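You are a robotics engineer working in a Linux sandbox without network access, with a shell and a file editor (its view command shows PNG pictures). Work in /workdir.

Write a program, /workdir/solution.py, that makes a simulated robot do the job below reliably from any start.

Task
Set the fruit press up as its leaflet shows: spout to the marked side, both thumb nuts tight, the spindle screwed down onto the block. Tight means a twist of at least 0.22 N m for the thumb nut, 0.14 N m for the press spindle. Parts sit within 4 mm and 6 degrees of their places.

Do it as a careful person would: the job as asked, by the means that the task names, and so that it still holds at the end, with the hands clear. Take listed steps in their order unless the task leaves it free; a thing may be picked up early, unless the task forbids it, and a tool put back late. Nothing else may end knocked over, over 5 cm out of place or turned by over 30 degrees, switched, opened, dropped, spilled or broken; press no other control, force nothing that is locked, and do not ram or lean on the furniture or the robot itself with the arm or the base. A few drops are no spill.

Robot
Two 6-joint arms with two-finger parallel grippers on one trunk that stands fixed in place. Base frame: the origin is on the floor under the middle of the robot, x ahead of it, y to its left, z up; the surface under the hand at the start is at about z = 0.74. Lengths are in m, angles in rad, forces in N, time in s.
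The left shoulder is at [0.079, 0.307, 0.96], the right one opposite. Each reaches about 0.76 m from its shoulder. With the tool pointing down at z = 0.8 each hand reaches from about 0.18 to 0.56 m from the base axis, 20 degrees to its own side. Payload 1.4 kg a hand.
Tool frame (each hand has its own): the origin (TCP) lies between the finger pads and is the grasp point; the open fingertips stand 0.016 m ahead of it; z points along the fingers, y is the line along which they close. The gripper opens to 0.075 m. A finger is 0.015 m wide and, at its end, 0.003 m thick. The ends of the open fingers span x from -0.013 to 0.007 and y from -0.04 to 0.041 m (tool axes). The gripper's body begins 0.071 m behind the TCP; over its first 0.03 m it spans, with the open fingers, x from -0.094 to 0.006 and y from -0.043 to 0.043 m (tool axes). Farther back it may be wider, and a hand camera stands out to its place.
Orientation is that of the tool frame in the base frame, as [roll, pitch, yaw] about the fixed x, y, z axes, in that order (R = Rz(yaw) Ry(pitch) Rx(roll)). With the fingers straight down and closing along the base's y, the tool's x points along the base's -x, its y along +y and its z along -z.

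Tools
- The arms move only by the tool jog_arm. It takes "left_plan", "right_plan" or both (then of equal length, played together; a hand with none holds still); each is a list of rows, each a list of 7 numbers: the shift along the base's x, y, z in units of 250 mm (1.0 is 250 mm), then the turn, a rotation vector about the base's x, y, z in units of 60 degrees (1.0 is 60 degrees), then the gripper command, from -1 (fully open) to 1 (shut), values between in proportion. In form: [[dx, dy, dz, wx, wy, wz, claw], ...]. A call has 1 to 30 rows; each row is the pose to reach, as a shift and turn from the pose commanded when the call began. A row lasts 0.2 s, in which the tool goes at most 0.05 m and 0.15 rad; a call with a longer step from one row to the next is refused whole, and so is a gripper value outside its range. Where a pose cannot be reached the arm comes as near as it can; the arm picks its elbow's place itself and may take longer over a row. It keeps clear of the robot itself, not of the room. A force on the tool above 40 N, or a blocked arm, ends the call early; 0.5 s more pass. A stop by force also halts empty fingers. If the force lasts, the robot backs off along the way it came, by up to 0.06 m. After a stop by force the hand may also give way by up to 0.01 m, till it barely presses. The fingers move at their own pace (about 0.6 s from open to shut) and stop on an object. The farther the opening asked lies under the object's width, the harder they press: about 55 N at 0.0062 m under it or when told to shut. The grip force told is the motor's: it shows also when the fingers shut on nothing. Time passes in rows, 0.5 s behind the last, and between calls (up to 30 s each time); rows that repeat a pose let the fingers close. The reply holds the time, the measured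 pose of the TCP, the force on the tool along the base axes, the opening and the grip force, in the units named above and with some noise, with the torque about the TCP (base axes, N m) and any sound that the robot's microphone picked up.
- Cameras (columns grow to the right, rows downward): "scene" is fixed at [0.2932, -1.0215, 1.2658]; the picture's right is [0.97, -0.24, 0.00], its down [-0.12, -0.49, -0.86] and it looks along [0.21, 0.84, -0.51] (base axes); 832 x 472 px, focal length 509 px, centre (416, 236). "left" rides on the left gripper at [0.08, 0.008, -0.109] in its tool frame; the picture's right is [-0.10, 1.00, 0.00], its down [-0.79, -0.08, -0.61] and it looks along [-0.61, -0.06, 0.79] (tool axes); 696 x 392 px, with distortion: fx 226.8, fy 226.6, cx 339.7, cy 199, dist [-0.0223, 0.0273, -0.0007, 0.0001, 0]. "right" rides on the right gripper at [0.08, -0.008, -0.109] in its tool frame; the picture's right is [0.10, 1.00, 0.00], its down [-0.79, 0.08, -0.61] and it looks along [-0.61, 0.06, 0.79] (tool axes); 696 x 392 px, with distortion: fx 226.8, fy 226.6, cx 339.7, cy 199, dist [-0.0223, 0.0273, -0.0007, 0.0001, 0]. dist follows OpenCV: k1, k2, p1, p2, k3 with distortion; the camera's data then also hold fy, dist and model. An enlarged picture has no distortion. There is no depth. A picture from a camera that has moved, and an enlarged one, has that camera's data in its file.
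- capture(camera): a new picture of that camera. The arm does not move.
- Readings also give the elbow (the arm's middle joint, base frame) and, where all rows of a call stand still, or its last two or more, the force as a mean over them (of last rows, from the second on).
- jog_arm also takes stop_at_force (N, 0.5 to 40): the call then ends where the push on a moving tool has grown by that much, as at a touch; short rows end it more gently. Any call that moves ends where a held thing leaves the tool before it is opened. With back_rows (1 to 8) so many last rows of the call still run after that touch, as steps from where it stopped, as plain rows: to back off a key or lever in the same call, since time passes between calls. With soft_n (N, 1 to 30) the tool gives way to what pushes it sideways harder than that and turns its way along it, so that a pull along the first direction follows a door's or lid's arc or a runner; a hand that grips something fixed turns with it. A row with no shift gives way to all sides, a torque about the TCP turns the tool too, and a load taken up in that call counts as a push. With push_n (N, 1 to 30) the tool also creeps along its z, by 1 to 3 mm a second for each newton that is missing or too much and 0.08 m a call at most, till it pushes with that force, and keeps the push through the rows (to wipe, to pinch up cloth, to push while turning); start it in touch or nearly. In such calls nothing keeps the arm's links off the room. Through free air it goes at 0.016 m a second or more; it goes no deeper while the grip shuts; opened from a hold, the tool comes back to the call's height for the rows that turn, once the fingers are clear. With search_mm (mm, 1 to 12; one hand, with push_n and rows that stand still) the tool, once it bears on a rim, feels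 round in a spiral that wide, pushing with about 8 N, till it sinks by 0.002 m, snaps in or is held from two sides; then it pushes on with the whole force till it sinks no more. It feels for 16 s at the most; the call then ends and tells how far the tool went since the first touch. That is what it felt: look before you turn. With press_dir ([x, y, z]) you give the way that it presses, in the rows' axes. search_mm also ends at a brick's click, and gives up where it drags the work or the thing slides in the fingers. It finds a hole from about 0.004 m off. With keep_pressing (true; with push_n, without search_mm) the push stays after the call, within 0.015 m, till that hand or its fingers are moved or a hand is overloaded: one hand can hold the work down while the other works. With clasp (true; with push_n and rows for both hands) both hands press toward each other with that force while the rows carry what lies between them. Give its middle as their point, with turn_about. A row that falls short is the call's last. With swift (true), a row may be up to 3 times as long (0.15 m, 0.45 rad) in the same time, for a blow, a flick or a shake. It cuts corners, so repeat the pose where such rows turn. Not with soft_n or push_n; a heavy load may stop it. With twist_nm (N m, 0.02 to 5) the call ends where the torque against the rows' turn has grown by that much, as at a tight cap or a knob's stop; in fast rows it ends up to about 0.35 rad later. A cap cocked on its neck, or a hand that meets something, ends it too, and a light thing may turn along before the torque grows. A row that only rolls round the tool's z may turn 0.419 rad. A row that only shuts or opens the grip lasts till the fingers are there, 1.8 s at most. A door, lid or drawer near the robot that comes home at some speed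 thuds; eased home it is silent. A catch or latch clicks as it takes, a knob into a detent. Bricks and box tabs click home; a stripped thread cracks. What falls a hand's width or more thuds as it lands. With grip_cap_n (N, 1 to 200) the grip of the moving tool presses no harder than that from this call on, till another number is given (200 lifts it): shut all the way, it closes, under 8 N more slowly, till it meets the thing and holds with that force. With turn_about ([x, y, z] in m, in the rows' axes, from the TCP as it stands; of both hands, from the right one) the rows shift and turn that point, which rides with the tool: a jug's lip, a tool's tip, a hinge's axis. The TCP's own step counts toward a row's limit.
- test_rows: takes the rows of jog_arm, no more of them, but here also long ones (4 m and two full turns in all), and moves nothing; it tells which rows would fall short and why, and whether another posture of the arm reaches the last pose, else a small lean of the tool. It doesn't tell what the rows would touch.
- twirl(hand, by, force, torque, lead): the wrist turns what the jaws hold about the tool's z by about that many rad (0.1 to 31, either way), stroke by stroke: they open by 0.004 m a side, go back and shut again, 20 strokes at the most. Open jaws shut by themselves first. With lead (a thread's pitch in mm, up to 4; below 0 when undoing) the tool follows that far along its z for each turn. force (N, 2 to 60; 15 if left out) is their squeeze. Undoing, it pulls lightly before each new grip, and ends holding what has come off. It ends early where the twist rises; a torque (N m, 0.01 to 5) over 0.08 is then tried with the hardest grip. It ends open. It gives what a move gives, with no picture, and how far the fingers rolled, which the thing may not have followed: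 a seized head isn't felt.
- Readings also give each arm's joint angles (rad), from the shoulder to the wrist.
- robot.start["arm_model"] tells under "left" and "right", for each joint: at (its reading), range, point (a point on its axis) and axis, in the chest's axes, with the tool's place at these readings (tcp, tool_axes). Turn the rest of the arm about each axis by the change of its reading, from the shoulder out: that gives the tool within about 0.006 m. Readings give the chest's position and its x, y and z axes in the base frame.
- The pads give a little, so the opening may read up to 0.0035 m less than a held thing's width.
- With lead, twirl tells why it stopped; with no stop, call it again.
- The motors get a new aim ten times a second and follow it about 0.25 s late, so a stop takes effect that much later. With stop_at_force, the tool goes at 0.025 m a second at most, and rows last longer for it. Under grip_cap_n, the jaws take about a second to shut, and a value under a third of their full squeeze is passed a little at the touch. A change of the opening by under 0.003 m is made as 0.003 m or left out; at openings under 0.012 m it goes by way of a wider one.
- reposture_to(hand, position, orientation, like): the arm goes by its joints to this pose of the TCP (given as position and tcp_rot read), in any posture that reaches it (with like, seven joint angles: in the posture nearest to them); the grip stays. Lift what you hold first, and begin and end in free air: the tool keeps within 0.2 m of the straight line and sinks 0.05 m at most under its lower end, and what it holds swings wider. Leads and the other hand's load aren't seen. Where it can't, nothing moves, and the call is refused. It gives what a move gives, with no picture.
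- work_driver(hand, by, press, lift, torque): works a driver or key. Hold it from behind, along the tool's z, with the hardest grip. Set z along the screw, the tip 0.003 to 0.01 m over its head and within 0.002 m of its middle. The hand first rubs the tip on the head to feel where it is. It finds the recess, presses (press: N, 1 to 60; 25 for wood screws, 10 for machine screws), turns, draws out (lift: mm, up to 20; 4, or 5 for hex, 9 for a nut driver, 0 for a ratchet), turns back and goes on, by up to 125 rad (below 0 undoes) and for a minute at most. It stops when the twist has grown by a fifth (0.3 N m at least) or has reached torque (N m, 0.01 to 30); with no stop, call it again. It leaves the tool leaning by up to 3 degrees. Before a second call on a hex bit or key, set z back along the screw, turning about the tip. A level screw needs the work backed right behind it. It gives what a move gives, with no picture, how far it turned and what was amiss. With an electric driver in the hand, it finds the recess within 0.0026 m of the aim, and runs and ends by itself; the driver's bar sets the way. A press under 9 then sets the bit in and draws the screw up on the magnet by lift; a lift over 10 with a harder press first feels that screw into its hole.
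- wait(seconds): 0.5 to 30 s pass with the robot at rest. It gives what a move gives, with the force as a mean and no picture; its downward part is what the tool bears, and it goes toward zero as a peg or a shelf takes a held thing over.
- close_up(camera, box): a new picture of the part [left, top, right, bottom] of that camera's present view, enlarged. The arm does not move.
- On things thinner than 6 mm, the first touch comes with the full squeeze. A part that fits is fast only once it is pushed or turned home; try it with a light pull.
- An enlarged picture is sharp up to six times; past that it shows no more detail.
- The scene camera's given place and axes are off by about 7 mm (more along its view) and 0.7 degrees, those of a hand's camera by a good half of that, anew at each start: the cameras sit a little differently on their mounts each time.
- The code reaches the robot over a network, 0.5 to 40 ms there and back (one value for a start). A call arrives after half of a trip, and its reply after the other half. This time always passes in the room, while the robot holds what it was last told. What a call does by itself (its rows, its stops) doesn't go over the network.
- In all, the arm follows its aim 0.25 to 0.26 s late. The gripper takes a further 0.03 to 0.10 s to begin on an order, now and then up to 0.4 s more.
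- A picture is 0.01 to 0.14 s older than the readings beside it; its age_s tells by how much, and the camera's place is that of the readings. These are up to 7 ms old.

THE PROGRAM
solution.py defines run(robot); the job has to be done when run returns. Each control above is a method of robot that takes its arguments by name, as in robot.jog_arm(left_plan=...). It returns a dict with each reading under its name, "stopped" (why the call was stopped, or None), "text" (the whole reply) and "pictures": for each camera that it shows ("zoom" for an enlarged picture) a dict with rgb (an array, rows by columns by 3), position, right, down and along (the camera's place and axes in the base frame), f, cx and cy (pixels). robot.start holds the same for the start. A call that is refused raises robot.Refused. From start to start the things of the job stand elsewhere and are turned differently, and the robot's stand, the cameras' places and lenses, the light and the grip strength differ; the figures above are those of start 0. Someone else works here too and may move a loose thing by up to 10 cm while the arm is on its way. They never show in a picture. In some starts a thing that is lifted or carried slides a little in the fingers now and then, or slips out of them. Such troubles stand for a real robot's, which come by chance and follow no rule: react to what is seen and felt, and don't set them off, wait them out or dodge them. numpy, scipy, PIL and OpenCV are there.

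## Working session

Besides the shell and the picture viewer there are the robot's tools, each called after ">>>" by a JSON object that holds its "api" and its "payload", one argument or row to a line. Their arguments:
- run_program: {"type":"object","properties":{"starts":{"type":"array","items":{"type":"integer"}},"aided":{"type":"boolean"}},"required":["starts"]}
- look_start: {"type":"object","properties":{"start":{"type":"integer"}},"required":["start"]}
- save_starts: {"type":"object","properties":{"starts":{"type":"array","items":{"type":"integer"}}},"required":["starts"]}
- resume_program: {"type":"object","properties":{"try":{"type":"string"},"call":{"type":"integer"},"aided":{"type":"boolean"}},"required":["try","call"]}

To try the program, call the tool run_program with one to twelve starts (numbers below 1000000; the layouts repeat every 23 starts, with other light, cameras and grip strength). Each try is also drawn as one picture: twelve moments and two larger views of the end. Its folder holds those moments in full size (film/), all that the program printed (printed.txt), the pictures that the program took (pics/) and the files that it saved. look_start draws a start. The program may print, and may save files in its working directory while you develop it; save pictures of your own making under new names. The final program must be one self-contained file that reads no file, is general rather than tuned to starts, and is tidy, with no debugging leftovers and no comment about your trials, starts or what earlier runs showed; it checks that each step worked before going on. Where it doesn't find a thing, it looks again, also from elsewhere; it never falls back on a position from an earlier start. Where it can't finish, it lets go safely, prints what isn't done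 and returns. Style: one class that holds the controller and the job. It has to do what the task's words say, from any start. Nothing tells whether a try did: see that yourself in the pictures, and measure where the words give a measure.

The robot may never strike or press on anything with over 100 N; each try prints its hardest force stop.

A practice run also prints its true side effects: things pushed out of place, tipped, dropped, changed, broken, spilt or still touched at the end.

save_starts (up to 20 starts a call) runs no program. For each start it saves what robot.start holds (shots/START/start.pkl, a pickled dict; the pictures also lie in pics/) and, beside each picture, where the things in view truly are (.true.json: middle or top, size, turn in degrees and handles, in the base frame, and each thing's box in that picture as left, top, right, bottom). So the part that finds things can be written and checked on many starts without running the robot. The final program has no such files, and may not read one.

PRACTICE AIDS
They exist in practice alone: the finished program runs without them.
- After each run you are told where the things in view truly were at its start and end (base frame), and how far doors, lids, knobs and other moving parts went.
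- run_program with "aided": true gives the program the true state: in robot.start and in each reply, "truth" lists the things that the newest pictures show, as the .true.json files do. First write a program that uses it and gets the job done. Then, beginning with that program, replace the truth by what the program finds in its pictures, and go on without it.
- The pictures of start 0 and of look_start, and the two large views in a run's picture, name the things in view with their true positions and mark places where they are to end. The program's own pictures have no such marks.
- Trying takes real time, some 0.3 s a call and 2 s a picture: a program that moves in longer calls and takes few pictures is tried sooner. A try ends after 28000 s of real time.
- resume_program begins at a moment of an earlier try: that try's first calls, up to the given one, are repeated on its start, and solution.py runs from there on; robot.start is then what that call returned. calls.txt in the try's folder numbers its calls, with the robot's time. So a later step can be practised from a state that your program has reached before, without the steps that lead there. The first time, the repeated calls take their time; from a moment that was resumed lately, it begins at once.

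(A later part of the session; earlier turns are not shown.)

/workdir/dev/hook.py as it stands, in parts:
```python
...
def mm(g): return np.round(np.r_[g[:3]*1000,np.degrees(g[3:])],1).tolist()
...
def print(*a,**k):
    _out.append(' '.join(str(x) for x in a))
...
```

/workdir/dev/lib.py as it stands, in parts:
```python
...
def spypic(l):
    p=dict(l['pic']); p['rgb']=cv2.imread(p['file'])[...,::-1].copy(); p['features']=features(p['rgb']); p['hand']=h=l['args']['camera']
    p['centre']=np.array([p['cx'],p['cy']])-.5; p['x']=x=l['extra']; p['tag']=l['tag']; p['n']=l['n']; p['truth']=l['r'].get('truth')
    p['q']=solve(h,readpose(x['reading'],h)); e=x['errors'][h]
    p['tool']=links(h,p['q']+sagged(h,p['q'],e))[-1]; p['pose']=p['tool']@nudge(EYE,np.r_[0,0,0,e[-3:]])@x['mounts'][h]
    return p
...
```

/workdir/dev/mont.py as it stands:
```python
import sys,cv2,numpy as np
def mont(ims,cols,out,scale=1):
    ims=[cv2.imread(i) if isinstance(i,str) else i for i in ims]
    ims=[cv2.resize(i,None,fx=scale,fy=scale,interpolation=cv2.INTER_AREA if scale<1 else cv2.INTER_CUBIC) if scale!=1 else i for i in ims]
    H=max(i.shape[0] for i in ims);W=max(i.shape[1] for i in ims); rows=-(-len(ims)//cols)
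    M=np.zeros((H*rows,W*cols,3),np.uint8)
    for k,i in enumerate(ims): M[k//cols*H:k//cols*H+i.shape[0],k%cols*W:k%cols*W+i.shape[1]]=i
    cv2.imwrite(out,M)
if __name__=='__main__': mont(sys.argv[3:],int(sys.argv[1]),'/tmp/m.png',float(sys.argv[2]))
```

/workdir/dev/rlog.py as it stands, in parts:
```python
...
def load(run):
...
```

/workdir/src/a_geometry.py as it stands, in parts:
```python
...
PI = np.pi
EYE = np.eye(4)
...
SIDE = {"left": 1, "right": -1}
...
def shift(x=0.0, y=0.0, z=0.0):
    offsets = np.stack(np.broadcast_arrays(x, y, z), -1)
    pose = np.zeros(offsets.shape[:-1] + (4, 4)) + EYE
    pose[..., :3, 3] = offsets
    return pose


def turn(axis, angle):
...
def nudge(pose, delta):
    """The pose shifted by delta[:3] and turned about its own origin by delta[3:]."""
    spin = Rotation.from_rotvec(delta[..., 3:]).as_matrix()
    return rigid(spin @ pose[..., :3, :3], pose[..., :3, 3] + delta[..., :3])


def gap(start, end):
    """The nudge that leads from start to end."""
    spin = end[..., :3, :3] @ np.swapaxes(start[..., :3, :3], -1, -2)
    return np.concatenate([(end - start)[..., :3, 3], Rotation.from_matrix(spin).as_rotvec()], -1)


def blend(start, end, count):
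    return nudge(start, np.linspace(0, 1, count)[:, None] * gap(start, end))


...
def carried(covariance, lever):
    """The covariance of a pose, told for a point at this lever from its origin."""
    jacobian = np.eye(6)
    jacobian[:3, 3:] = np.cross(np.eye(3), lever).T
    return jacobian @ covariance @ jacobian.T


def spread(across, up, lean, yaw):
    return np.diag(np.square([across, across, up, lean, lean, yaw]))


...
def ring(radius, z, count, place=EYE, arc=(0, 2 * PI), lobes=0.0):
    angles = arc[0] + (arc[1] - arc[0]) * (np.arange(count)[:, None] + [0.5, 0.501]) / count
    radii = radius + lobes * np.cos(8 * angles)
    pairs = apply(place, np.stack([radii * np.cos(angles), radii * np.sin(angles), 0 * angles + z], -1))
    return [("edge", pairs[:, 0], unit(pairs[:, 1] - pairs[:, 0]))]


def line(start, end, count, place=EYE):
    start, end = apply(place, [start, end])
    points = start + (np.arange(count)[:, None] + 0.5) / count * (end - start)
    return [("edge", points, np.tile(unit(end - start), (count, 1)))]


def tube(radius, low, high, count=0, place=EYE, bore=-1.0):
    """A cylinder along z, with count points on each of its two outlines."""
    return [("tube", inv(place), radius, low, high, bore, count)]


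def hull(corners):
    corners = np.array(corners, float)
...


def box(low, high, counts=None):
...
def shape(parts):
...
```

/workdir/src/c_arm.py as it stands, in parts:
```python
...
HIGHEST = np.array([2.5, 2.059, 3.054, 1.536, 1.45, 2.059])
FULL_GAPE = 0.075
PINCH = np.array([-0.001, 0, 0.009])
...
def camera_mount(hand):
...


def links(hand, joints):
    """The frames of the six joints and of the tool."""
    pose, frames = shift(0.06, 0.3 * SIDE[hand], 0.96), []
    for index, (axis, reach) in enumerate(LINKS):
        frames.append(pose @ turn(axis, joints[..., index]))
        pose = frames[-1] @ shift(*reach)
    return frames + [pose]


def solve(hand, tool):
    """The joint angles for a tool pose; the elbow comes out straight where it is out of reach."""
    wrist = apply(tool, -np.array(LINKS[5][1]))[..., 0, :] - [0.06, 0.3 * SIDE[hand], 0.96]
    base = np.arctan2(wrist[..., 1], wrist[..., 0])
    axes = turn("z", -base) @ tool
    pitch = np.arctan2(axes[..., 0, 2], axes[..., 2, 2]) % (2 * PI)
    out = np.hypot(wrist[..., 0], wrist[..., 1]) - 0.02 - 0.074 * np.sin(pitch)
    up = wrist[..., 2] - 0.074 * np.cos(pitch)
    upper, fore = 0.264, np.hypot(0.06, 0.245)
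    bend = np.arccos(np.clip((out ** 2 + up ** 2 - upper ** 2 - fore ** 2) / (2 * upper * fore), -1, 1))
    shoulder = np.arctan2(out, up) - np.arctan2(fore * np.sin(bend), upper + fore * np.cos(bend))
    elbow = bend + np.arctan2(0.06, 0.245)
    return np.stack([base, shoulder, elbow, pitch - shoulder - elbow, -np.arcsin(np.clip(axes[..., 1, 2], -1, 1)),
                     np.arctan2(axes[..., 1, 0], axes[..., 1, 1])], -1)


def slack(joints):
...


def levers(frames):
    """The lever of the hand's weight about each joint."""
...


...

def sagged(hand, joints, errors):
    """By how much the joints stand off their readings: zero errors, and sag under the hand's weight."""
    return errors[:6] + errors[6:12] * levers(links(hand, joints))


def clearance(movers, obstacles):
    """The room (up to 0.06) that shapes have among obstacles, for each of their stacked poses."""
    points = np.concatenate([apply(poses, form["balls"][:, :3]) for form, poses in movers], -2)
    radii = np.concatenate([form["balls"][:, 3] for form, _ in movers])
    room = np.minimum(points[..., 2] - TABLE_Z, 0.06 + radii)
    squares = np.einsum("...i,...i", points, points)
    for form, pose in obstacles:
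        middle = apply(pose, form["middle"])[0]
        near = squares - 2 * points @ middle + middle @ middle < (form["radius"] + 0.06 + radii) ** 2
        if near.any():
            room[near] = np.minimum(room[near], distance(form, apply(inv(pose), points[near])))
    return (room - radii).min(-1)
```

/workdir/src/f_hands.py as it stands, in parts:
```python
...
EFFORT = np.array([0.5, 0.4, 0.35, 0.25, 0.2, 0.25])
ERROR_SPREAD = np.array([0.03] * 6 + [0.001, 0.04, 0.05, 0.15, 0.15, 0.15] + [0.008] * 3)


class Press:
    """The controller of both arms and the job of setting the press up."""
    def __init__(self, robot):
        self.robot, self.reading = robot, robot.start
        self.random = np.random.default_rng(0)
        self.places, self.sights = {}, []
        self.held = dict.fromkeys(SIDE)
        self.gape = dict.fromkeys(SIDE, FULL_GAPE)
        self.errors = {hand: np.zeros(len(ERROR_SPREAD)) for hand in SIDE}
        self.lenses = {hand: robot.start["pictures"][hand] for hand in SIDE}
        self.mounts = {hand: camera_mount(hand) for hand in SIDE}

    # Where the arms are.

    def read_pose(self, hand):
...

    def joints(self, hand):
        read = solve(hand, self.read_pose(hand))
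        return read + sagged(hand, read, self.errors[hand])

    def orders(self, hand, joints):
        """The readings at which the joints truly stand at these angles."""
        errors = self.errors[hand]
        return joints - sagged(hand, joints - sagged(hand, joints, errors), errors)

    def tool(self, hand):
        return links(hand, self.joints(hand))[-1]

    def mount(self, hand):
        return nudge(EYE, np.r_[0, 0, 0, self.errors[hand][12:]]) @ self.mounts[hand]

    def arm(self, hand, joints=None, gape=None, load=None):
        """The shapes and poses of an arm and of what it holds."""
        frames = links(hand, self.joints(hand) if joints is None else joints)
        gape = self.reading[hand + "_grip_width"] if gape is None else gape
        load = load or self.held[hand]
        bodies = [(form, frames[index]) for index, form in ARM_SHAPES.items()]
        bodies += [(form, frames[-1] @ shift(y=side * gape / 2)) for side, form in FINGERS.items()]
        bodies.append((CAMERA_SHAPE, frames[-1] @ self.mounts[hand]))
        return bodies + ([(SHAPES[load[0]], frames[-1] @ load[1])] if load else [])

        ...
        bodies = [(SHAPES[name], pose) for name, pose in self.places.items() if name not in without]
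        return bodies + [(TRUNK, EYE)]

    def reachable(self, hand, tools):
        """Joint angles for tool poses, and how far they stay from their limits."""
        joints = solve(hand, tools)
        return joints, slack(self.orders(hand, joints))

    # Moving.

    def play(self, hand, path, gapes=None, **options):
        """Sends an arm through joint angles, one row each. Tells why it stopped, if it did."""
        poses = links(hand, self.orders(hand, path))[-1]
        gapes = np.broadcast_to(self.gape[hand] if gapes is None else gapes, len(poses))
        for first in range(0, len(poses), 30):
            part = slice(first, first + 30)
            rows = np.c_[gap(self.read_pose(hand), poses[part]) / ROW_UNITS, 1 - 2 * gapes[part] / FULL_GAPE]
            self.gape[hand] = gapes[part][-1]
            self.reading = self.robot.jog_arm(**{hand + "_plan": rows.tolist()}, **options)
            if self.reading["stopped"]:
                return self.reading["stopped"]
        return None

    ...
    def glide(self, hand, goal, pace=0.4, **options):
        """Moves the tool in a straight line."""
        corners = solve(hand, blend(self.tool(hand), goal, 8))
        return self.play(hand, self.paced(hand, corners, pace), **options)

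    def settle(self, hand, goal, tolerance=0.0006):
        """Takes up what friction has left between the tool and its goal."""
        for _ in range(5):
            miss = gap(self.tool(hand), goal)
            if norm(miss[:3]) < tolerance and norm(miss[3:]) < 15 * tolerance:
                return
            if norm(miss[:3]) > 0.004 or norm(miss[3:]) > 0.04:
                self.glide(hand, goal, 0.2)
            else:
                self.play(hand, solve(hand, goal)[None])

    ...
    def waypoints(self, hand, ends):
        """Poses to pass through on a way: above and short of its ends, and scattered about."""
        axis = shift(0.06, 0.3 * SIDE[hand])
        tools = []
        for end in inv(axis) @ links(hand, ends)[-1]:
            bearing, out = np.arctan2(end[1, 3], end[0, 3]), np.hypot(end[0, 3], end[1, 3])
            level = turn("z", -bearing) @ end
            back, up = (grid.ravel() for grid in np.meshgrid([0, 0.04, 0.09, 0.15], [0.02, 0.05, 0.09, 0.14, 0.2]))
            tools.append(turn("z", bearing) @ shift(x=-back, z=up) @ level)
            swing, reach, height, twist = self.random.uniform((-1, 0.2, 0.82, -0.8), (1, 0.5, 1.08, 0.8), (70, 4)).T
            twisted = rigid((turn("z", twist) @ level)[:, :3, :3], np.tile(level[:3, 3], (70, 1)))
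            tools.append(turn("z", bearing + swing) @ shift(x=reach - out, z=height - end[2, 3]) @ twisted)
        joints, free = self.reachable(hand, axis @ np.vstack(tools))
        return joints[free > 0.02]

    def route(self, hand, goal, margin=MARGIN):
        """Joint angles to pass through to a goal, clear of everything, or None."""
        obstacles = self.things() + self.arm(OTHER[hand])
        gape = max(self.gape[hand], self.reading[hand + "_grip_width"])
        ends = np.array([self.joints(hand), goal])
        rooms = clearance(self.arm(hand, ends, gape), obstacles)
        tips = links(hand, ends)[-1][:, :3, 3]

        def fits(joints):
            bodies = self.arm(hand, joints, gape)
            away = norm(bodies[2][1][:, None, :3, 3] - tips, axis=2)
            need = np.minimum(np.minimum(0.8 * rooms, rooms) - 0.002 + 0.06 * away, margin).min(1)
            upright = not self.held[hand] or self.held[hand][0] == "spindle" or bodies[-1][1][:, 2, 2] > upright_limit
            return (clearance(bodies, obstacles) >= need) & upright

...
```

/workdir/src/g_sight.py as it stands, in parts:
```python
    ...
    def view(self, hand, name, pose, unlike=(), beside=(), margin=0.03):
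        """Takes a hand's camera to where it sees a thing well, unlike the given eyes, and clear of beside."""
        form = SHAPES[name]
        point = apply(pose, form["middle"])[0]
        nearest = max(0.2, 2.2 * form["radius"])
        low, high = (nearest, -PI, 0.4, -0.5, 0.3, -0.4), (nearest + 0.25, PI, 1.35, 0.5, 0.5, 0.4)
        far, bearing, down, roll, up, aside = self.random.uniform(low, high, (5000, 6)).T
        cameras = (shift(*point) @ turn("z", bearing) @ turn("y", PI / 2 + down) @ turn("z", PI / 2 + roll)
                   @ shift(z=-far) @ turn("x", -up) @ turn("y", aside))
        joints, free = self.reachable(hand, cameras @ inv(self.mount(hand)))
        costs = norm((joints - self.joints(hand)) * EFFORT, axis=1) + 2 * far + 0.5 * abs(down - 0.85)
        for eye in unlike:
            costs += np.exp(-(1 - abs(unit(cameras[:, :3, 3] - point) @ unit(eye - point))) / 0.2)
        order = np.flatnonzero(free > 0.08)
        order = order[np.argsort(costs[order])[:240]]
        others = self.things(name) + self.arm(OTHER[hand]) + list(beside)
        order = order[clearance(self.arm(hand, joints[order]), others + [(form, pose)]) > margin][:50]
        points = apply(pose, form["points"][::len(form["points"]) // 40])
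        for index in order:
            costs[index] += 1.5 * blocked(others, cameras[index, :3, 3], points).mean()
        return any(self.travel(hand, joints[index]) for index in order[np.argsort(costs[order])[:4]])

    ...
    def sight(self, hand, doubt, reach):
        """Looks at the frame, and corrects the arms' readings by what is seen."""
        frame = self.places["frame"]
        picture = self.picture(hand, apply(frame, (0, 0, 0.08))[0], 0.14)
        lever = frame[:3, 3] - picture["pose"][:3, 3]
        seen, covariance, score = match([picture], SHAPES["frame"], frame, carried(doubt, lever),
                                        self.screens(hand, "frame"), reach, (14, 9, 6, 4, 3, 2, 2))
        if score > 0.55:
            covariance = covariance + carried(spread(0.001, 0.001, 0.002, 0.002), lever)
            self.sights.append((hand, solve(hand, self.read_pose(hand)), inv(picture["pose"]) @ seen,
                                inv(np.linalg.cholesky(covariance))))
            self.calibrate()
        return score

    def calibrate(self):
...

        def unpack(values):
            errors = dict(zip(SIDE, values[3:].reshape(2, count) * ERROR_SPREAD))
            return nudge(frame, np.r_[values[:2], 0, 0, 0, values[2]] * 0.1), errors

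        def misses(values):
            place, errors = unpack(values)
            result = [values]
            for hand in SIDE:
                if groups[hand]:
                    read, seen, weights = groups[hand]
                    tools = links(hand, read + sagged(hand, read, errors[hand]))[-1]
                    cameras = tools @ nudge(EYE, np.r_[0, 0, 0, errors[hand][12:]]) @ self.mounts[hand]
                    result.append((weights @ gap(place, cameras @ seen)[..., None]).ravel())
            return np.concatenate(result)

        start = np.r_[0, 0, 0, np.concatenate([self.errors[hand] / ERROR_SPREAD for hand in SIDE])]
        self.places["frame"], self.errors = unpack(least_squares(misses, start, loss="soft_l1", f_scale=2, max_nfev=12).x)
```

```bash
cd /workdir; cat > src/b_parts.py <<'E'
# The parts of the press. The frame's x runs through its posts; the spout's side is -y.

POST_X, POST_TOP, STUD_TOP, BASE_TOP = 0.088, 0.155, 0.192, 0.025
BEAM_TOP, BAR_Z = 0.021, 0.0852
PINS = turn("z", np.radians([45, 135, -70, -110])) @ shift(x=0.072)
ACROSS = turn("y", PI / 2)


def frame_shape():
    parts = box((-0.111, -0.079, 0.0044), (0.111, 0.079, 0.024), (30, 24, 0))
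    for post in shift(x=np.array([-POST_X, POST_X])):
        parts += (tube(0.0082, BASE_TOP, POST_TOP, 20, post) + ring(0.0082, 0.026, 12, post)
                  + ring(0.0082, POST_TOP, 12, post) + tube(0.0046, POST_TOP, STUD_TOP - 0.001, 10, post)
                  + ring(0.004, STUD_TOP - 0.0005, 8, post))
    for pin in PINS:
        parts += tube(0.0035, BASE_TOP, BASE_TOP + 0.012, 0, pin)
    return shape(parts)


def pan_shape():
    arc = (0.22 - PI / 2, 1.5 * PI - 0.22)
    parts = (tube(0.066, 0.002, 0.0213, 4, bore=0.063) + tube(0.064, 0, 0.004) + tube(0.04, 0, 0.009)
             + ring(0.066, 0.0213, 70, arc=arc) + ring(0.063, 0.0213, 70, arc=arc) + ring(0.066, 0.0023, 50, arc=arc)
             + ring(0.0427, 0.0044, 30) + ring(0.04, 0.009, 44) + box((-0.013, -0.0974, 0.006), (0.013, -0.065, 0.008)))
    for side in (-1, 1):
        inner, outer = 0.0099 * side, 0.0131 * side
        parts += (box((min(inner, outer), -0.0974, 0.006), (max(inner, outer), -0.065, 0.0193))
                  + line((outer, -0.0974, 0.006), (outer, -0.0974, 0.0193), 6))
        for x, z in ((inner, 0.0193), (outer, 0.0193), (outer, 0.006)):
            parts += line((x, -0.068, z), (x, -0.0964, z), 12)
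    return shape(parts)


def basket_shape():
    parts = (tube(0.051, 0, 0.084, bore=0.0442) + tube(0.0442, 0, 0.062)
             + ring(0.051, 0.084, 72) + ring(0.0442, 0.084, 72))
    for low, high in ((0.0092, 0.0202), (0.0573, 0.0666)):
        parts += tube(0.0522, low, high, 4, bore=0.051) + ring(0.0522, low, 50) + ring(0.0522, high, 50)
    return shape(parts)


def plate_shape():
    return shape(tube(0.0421, 0.001, 0.0103, 3) + tube(0.0407, 0, 0.012) + ring(0.0421, 0.0103, 70)
                 + ring(0.0407, 0.012, 50) + ring(0.0416, 0.0003, 50) + tube(0.0128, 0.012, 0.0258, 6)
                 + tube(0.011, 0.012, 0.028) + ring(0.0128, 0.0126, 24) + ring(0.0128, 0.0258, 24) + ring(0.011, 0.028, 24))


def spindle_shape():
    bar = shift(z=BAR_Z) @ ACROSS
    return shape(tube(0.0044, 0.001, 0.03, 12) + ring(0.0036, 0, 12) + tube(0.0059, 0.03, 0.0747, 20)
                 + ring(0.0059, 0.03, 10) + tube(0.011, 0.0747, 0.094, 8) + ring(0.011, 0.0747, 24)
                 + ring(0.011, 0.094, 24) + tube(0.0066, -0.0281, 0.0281, 30, bar)
                 + ring(0.0066, -0.0281, 16, bar) + ring(0.0066, 0.0281, 16, bar))


SHAPES = {
    "frame": frame_shape(),
    "pan": pan_shape(),
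    "basket": basket_shape(),
    "plate": plate_shape(),
    "block": shape(tube(0.0238, 0, 0.0307, 12) + ring(0.024, 0.0307, 50) + ring(0.0237, 0, 50)
                   + ring(0.0238, 0.0158, 30) + ring(0.011, 0.0319, 40)),
    "beam": shape(box((-0.1078, -0.0178, 0), (0.1078, 0.0178, BEAM_TOP), (36, 10, 5))
                  + ring(0.0051, BEAM_TOP, 20, shift(x=-POST_X)) + ring(0.0051, BEAM_TOP, 20, shift(x=POST_X))
                  + ring(0.0142, 0.022, 30) + ring(0.0054, 0.022, 20)),
    "nut": shape(tube(0.0163, 0.008, 0.0212) + tube(0.0109, 0, 0.008, 3) + ring(0.0109, 0, 30)
                 + ring(0.0052, 0.0212, 16) + ring(0.0169, 0.0212, 72, lobes=0.00066) + ring(0.0169, 0.008, 56, lobes=0.00066)),
    "spindle": spindle_shape(),
    "rest": shape(box((-0.075, -0.025, 0), (0.075, 0.025, 0.0414), (40, 14, 12))
                  + ring(0.0062, 0.0414, 20, shift(x=0.05))),
    "leaflet": shape(hull([(x, y, z) for x in (-0.215, 0.215) for y, z in ((0, 0), (0.14, 0.265), (0.25, 0))])),
}
SHAPES["nut 1"] = SHAPES["nut 2"] = SHAPES["nut"]
E
python - <<'E'
s=open('src/c_arm.py').read()
old=s[s.index('def sagged'):s.index('def clearance')]
new='''def sagged(hand, joints, errors):
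    """By how much the joints stand off their readings: zero errors, and sag under the hand's weight."""
    return errors[:6] + errors[6:12] * levers(links(hand, joints))


def stand(hand, errors):
    return nudge(shoulder(hand), errors[12:18]) @ inv(shoulder(hand))


def true_links(hand, joints, errors):
    """The frames of the joints and of the tool where they truly are at these readings."""
    return stand(hand, errors) @ np.array(links(hand, joints + sagged(hand, joints, errors)))


'''
s=s.replace(old,new)
s=s.replace('''def links(hand, joints):
    """The frames of the six joints and of the tool."""
    pose, frames = shift(0.06, 0.3 * SIDE[hand], 0.96), []''','''def shoulder(hand):
    return shift(0.06, 0.3 * SIDE[hand], 0.96)


def links(hand, joints):
    """The frames of the six joints and of the tool."""
    pose, frames = shoulder(hand), []''')
s=s.replace("[..., 0, :] - [0.06, 0.3 * SIDE[hand], 0.96]","[..., 0, :] - shoulder(hand)[:3, 3]")
s=s.replace("    shoulder = np.arctan2(out, up)","    lift = np.arctan2(out, up)").replace("[base, shoulder, elbow, pitch - shoulder - elbow,","[base, lift, elbow, pitch - lift - elbow,")
s=s.replace('''FULL_GAPE = 0.075''','''# An arm's errors: six zero errors, six sags, the shift and turn of its stand, the turn of its camera.
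USUAL_ERRORS = np.array([0] * 6 + [0, 0.03, -0.02, 0.09, 0.07, 0] + [0, 0, 0, 0, -0.015, 0] + [0] * 3)
ERROR_SPREAD = np.array([0.003, 0.015, 0.02, 0.05, 0.03, 0.04, 0.001, 0.015, 0.03, 0.05, 0.07, 0.001,
                         0.015, 0.007, 0.007, 0.006, 0.009, 0.007, 0.007, 0.007, 0.007])
FULL_GAPE = 0.075''')
open('src/c_arm.py','w').write(s)

s=open('src/f_hands.py').read()
s=s.replace('''ERROR_SPREAD = np.array([0.03] * 6 + [0.001, 0.04, 0.05, 0.15, 0.15, 0.15] + [0.008] * 3)
''','')
s=s.replace("{hand: np.zeros(len(ERROR_SPREAD)) for hand in SIDE}","dict.fromkeys(SIDE, USUAL_ERRORS)")
s=s.replace('''        self.mounts = {hand: camera_mount(hand) for hand in SIDE}
''','''        self.mounts = {hand: camera_mount(hand) for hand in SIDE}
        self.first_joints = {hand: self.joints(hand) for hand in SIDE}
''')
old=s[s.index('    def joints(self'):s.index('    def arm(self')]
new='''    def joints(self, hand):
        return solve(hand, self.read_pose(hand))

    def tool(self, hand, joints=None):
        return true_links(hand, self.joints(hand) if joints is None else joints, self.errors[hand])[-1]

    def joints_for(self, hand, tools):
        """The joint readings at which the tool truly stands at these poses."""
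        errors = self.errors[hand]
        joints = solve(hand, inv(stand(hand, errors)) @ tools)
        return joints - sagged(hand, joints - sagged(hand, joints, errors), errors)

    def mount(self, hand):
        return nudge(EYE, np.r_[0, 0, 0, self.errors[hand][18:]]) @ self.mounts[hand]

'''
s=s.replace(old,new)
s=s.replace("frames = links(hand, self.joints(hand) if joints is None else joints)","frames = true_links(hand, self.joints(hand) if joints is None else joints, self.errors[hand])")
s=s[:s.index('    def reachable')]+s[s.index('    # Moving.'):]
s=s.replace("links(hand, self.orders(hand, path))[-1]","links(hand, path)[-1]")
s=s.replace("corners = solve(hand, blend(","corners = self.joints_for(hand, blend(").replace("self.play(hand, solve(hand, goal)[None])","self.play(hand, self.joints_for(hand, goal)[None])")
s=s.replace("axis = shift(0.06, 0.3 * SIDE[hand])","axis = shift(*shoulder(hand)[:2, 3])").replace("inv(axis) @ links(hand, ends)[-1]","inv(axis) @ self.tool(hand, ends)")
s=s.replace('''        joints, free = self.reachable(hand, axis @ np.vstack(tools))
        return joints[free > 0.02]''','''        joints = self.joints_for(hand, axis @ np.vstack(tools))
        return joints[slack(joints) > 0.02]''').replace("tips = links(hand, ends)[-1][:, :3, 3]","tips = self.tool(hand, ends)[:, :3, 3]")
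open('src/f_hands.py','w').write(s)

s=open('src/g_sight.py').read()
s=s.replace("joints, free = self.reachable(hand, cameras @ inv(self.mount(hand)))","joints = self.joints_for(hand, cameras @ inv(self.mount(hand)))").replace("free > 0.08","slack(joints) > 0.08")
s=s.replace("solve(hand, self.read_pose(hand)), inv(picture","self.joints(hand), inv(picture").replace("carried(spread(0.001, 0.001, 0.002, 0.002), lever)","carried(spread(0.0006, 0.0006, 0.0016, 0.0016), lever)")
old=s[s.index('        def unpack(values)'):]
new='''        def unpack(values):
            errors = dict(zip(SIDE, USUAL_ERRORS + values[3:].reshape(2, count) * ERROR_SPREAD))
            return nudge(frame, np.r_[values[:2], 0, 0, 0, values[2]] * 0.1), errors

        def misses(values):
            place, errors = unpack(values)
            result = [values]
            for hand, first in self.first_joints.items():
                drift = true_links(hand, first, errors[hand])[-1] - links(hand, first)[-1]
                result.append(drift[:3, 3] / 0.006)
                if groups[hand]:
                    joints, seen, weights = groups[hand]
                    mount = nudge(EYE, np.r_[0, 0, 0, errors[hand][18:]]) @ self.mounts[hand]
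                    cameras = true_links(hand, joints, errors[hand])[-1] @ mount
                    result.append((weights @ gap(place, cameras @ seen)[..., None]).ravel())
            return np.concatenate(result)

        start = np.r_[0, 0, 0, np.ravel([(self.errors[hand] - USUAL_ERRORS) / ERROR_SPREAD for hand in SIDE])]
        fit = least_squares(misses, start, loss="soft_l1", f_scale=2.5, max_nfev=10)
        self.places["frame"], self.errors = unpack(fit.x)
'''
s=s.replace(old,new)
open('src/g_sight.py','w').write(s)
s=open('dev/lib.py').read()
s=s.replace("p['tool']=links(h,p['q']+sagged(h,p['q'],e))[-1];","p['tool']=true_links(h,p['q'],e)[-1] if len(e)>15 else links(h,p['q']+sagged(h,p['q'],e))[-1];")
open('dev/lib.py','w').write(s)
E
cd dev; cat > t10.py <<'E'
from lib import *
import types
S=pickle.load(open('gb1.pkl','rb'))[0]
for st in (1,2,3,4):
    L=load(f'007_start{st}'); start=pickle.load(open(f'../shots/{st}/start.pkl','rb')); P=Press(types.SimpleNamespace(start=start))
    ls=[l for l in L if 'pic' in l and l['tag']=='frame']; true=[l for l in L if l['extra']][0]['extra']['places']; P.places=dict(true); P.places['frame']=nudge(true['frame'],np.array([.01,-.015,0,0,0,.05])); P.mounts=ls[-1]['extra']['mounts']; out=[]; t=time.time()
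    for h in SIDE:
      for k,l in enumerate([l for l in ls if l['args']['camera']==h][:5]):
        p=spypic(l); P.reading=l['extra']['reading']; P.picture=lambda hand,a,b: dict(p,pose=P.tool(hand)@P.mount(hand)); T0=P.tool(h)
        sc=P.sight(h,spread(.015,.015,.05,.05) if k==0 else spread(.005,.005,.015,.015),.06 if k==0 else .02); out.append((round(sc,2),round(norm(gap(T0,P.tool(h))[:3])*1000,1)))
    print(st,np.array(out).T,'frame',mm(gap(true['frame'],P.places['frame'])),round(time.time()-t,1)); D=true['frame']@inv(P.places['frame'])
    for h in SIDE: print(h,np.array([gap(s['pose'],D@P.tool(h,s['q'])@P.mount(h))[:3]*1000 for s in S if s['start']==st and s['hand']==h]).round(1).T)
E
python t10.py
```

```text
1 [[ 0.71  0.82  0.78  0.77  0.78  0.61  0.75  0.66  0.71  0.71]
 [24.3   9.4   2.    0.4   1.6   6.    2.    1.    0.8   0.4 ]] frame [-3.2, -1.5, 0.0, 0.0, 0.0, 0.1] 4.5
left [[-0.4  1.7  1.3 -1.2 -0.7 -0.5  1.4  3.   2.1  0.9]
 [ 0.8  0.3  0.7 -1.  -0.6  0.5  0.3  1.3  1.4 -1.4]
 [-0.9 -0.6 -0.5  0.1  0.  -1.2 -2.7 -1.5 -1.1 -0.7]]
right [[-0.5 -0.3  1.5  0.4 -1.5 -1.3  1.4 -1.8 -2.1 -2.2 -2.4]
 [ 0.4  0.6 -2.7 -0.2 -1.   0.5 -1.   0.4  3.  -0.6 -0.2]
 [-1.9 -1.3 -1.1 -1.7 -2.4 -1.6 -0.1 -0.4 -3.3 -1.9 -2. ]]
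2 [[0.47 0.46 0.38 0.41 0.42 0.74 0.77 0.74 0.76 0.78]
 [0.   0.   0.   0.   0.   9.2  3.9  0.8  1.2  1.2 ]] frame [-4.8, -1.9, 0.0, 0.0, 0.0, 0.1] 2.3
left [[ 7.4  4.3 12.7 13.  11.1  7.7  5.2  3.7  3.7]
 [ 8.6  7.1  3.6  2.8  4.   8.5  7.3  2.3  7.8]
 [-2.2 -4.6  0.9  0.8 -1.7 -4.4 -6.  -1.3  4.3]]
right [[ 0.5  0.1  1.3  1.1  1.   0.8  0.9  3.   1.8  1.8  2.7]
 [-0.2  0.6 -2.7  0.3 -0.7  0.6 -0.5  0.3  1.   2.2  0.6]
 [-0.1 -0.9 -0.8  0.6 -1.4 -0.4 -1.4 -0.7 -0.5 -0.2 -1.5]]
3 [[ 0.44  0.48  0.43  0.66  0.68  0.71  0.78  0.79  0.76  0.78]
 [ 0.    0.    0.    5.2   0.7  16.9   3.3   0.7   2.4   1.  ]] frame [-4.4, -1.8, 0.0, 0.0, 0.0, 0.1] 3.7
left [[0.8 1.  3.2 3.2 3.  2.3 0.8 3.5 3.9]
 [7.5 6.7 8.2 6.3 8.1 6.9 6.8 7.6 4.5]
 [3.2 3.2 3.7 3.5 0.1 2.6 3.2 3.3 3.6]]
right [[-0.2 -0.   0.7  1.1 -1.3 -1.  -0.  -0.2 -0.7 -1.5]
 [ 0.6  0.5 -2.8  0.4 -0.1 -0.9  0.6  0.5  0.   1.9]
 [-1.4 -1.5 -1.5  0.4 -1.7 -3.4 -1.9 -2.  -1.4 -1. ]]
4 [[0.77 0.82 0.82 0.76 0.79 0.7  0.74 0.74 0.76 0.75]
 [8.   3.2  3.1  0.5  1.1  6.5  1.7  0.3  1.5  0.3 ]] frame [-1.7, 2.4, 0.0, 0.0, 0.0, -0.1] 4.9
left [[-1.1  2.   1.3  0.3  1.4  0.1 -1.2  0.1 -0.  -0.8]
 [-0.7  1.1  1.6 -0.9 -0.8  1.  -0.7 -0.3 -1.2 -2.2]
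 [-0.6  0.  -0.5 -0.   0.  -1.3 -0.2 -2.3 -1.1 -0.2]]
right [[-1.4 -1.6  0.6  0.9 -0.8 -0.9  1.5  0.8  1.3  0.6  0. ]
 [ 0.5  1.1 -2.6 -0.5 -1.9 -0.7 -0.6 -2.3 -1.4 -1.1 -0.3]
 [-2.3 -2.6 -1.5 -1.3 -2.  -1.7  0.4  1.4 -2.  -2.3 -2. ]]
```

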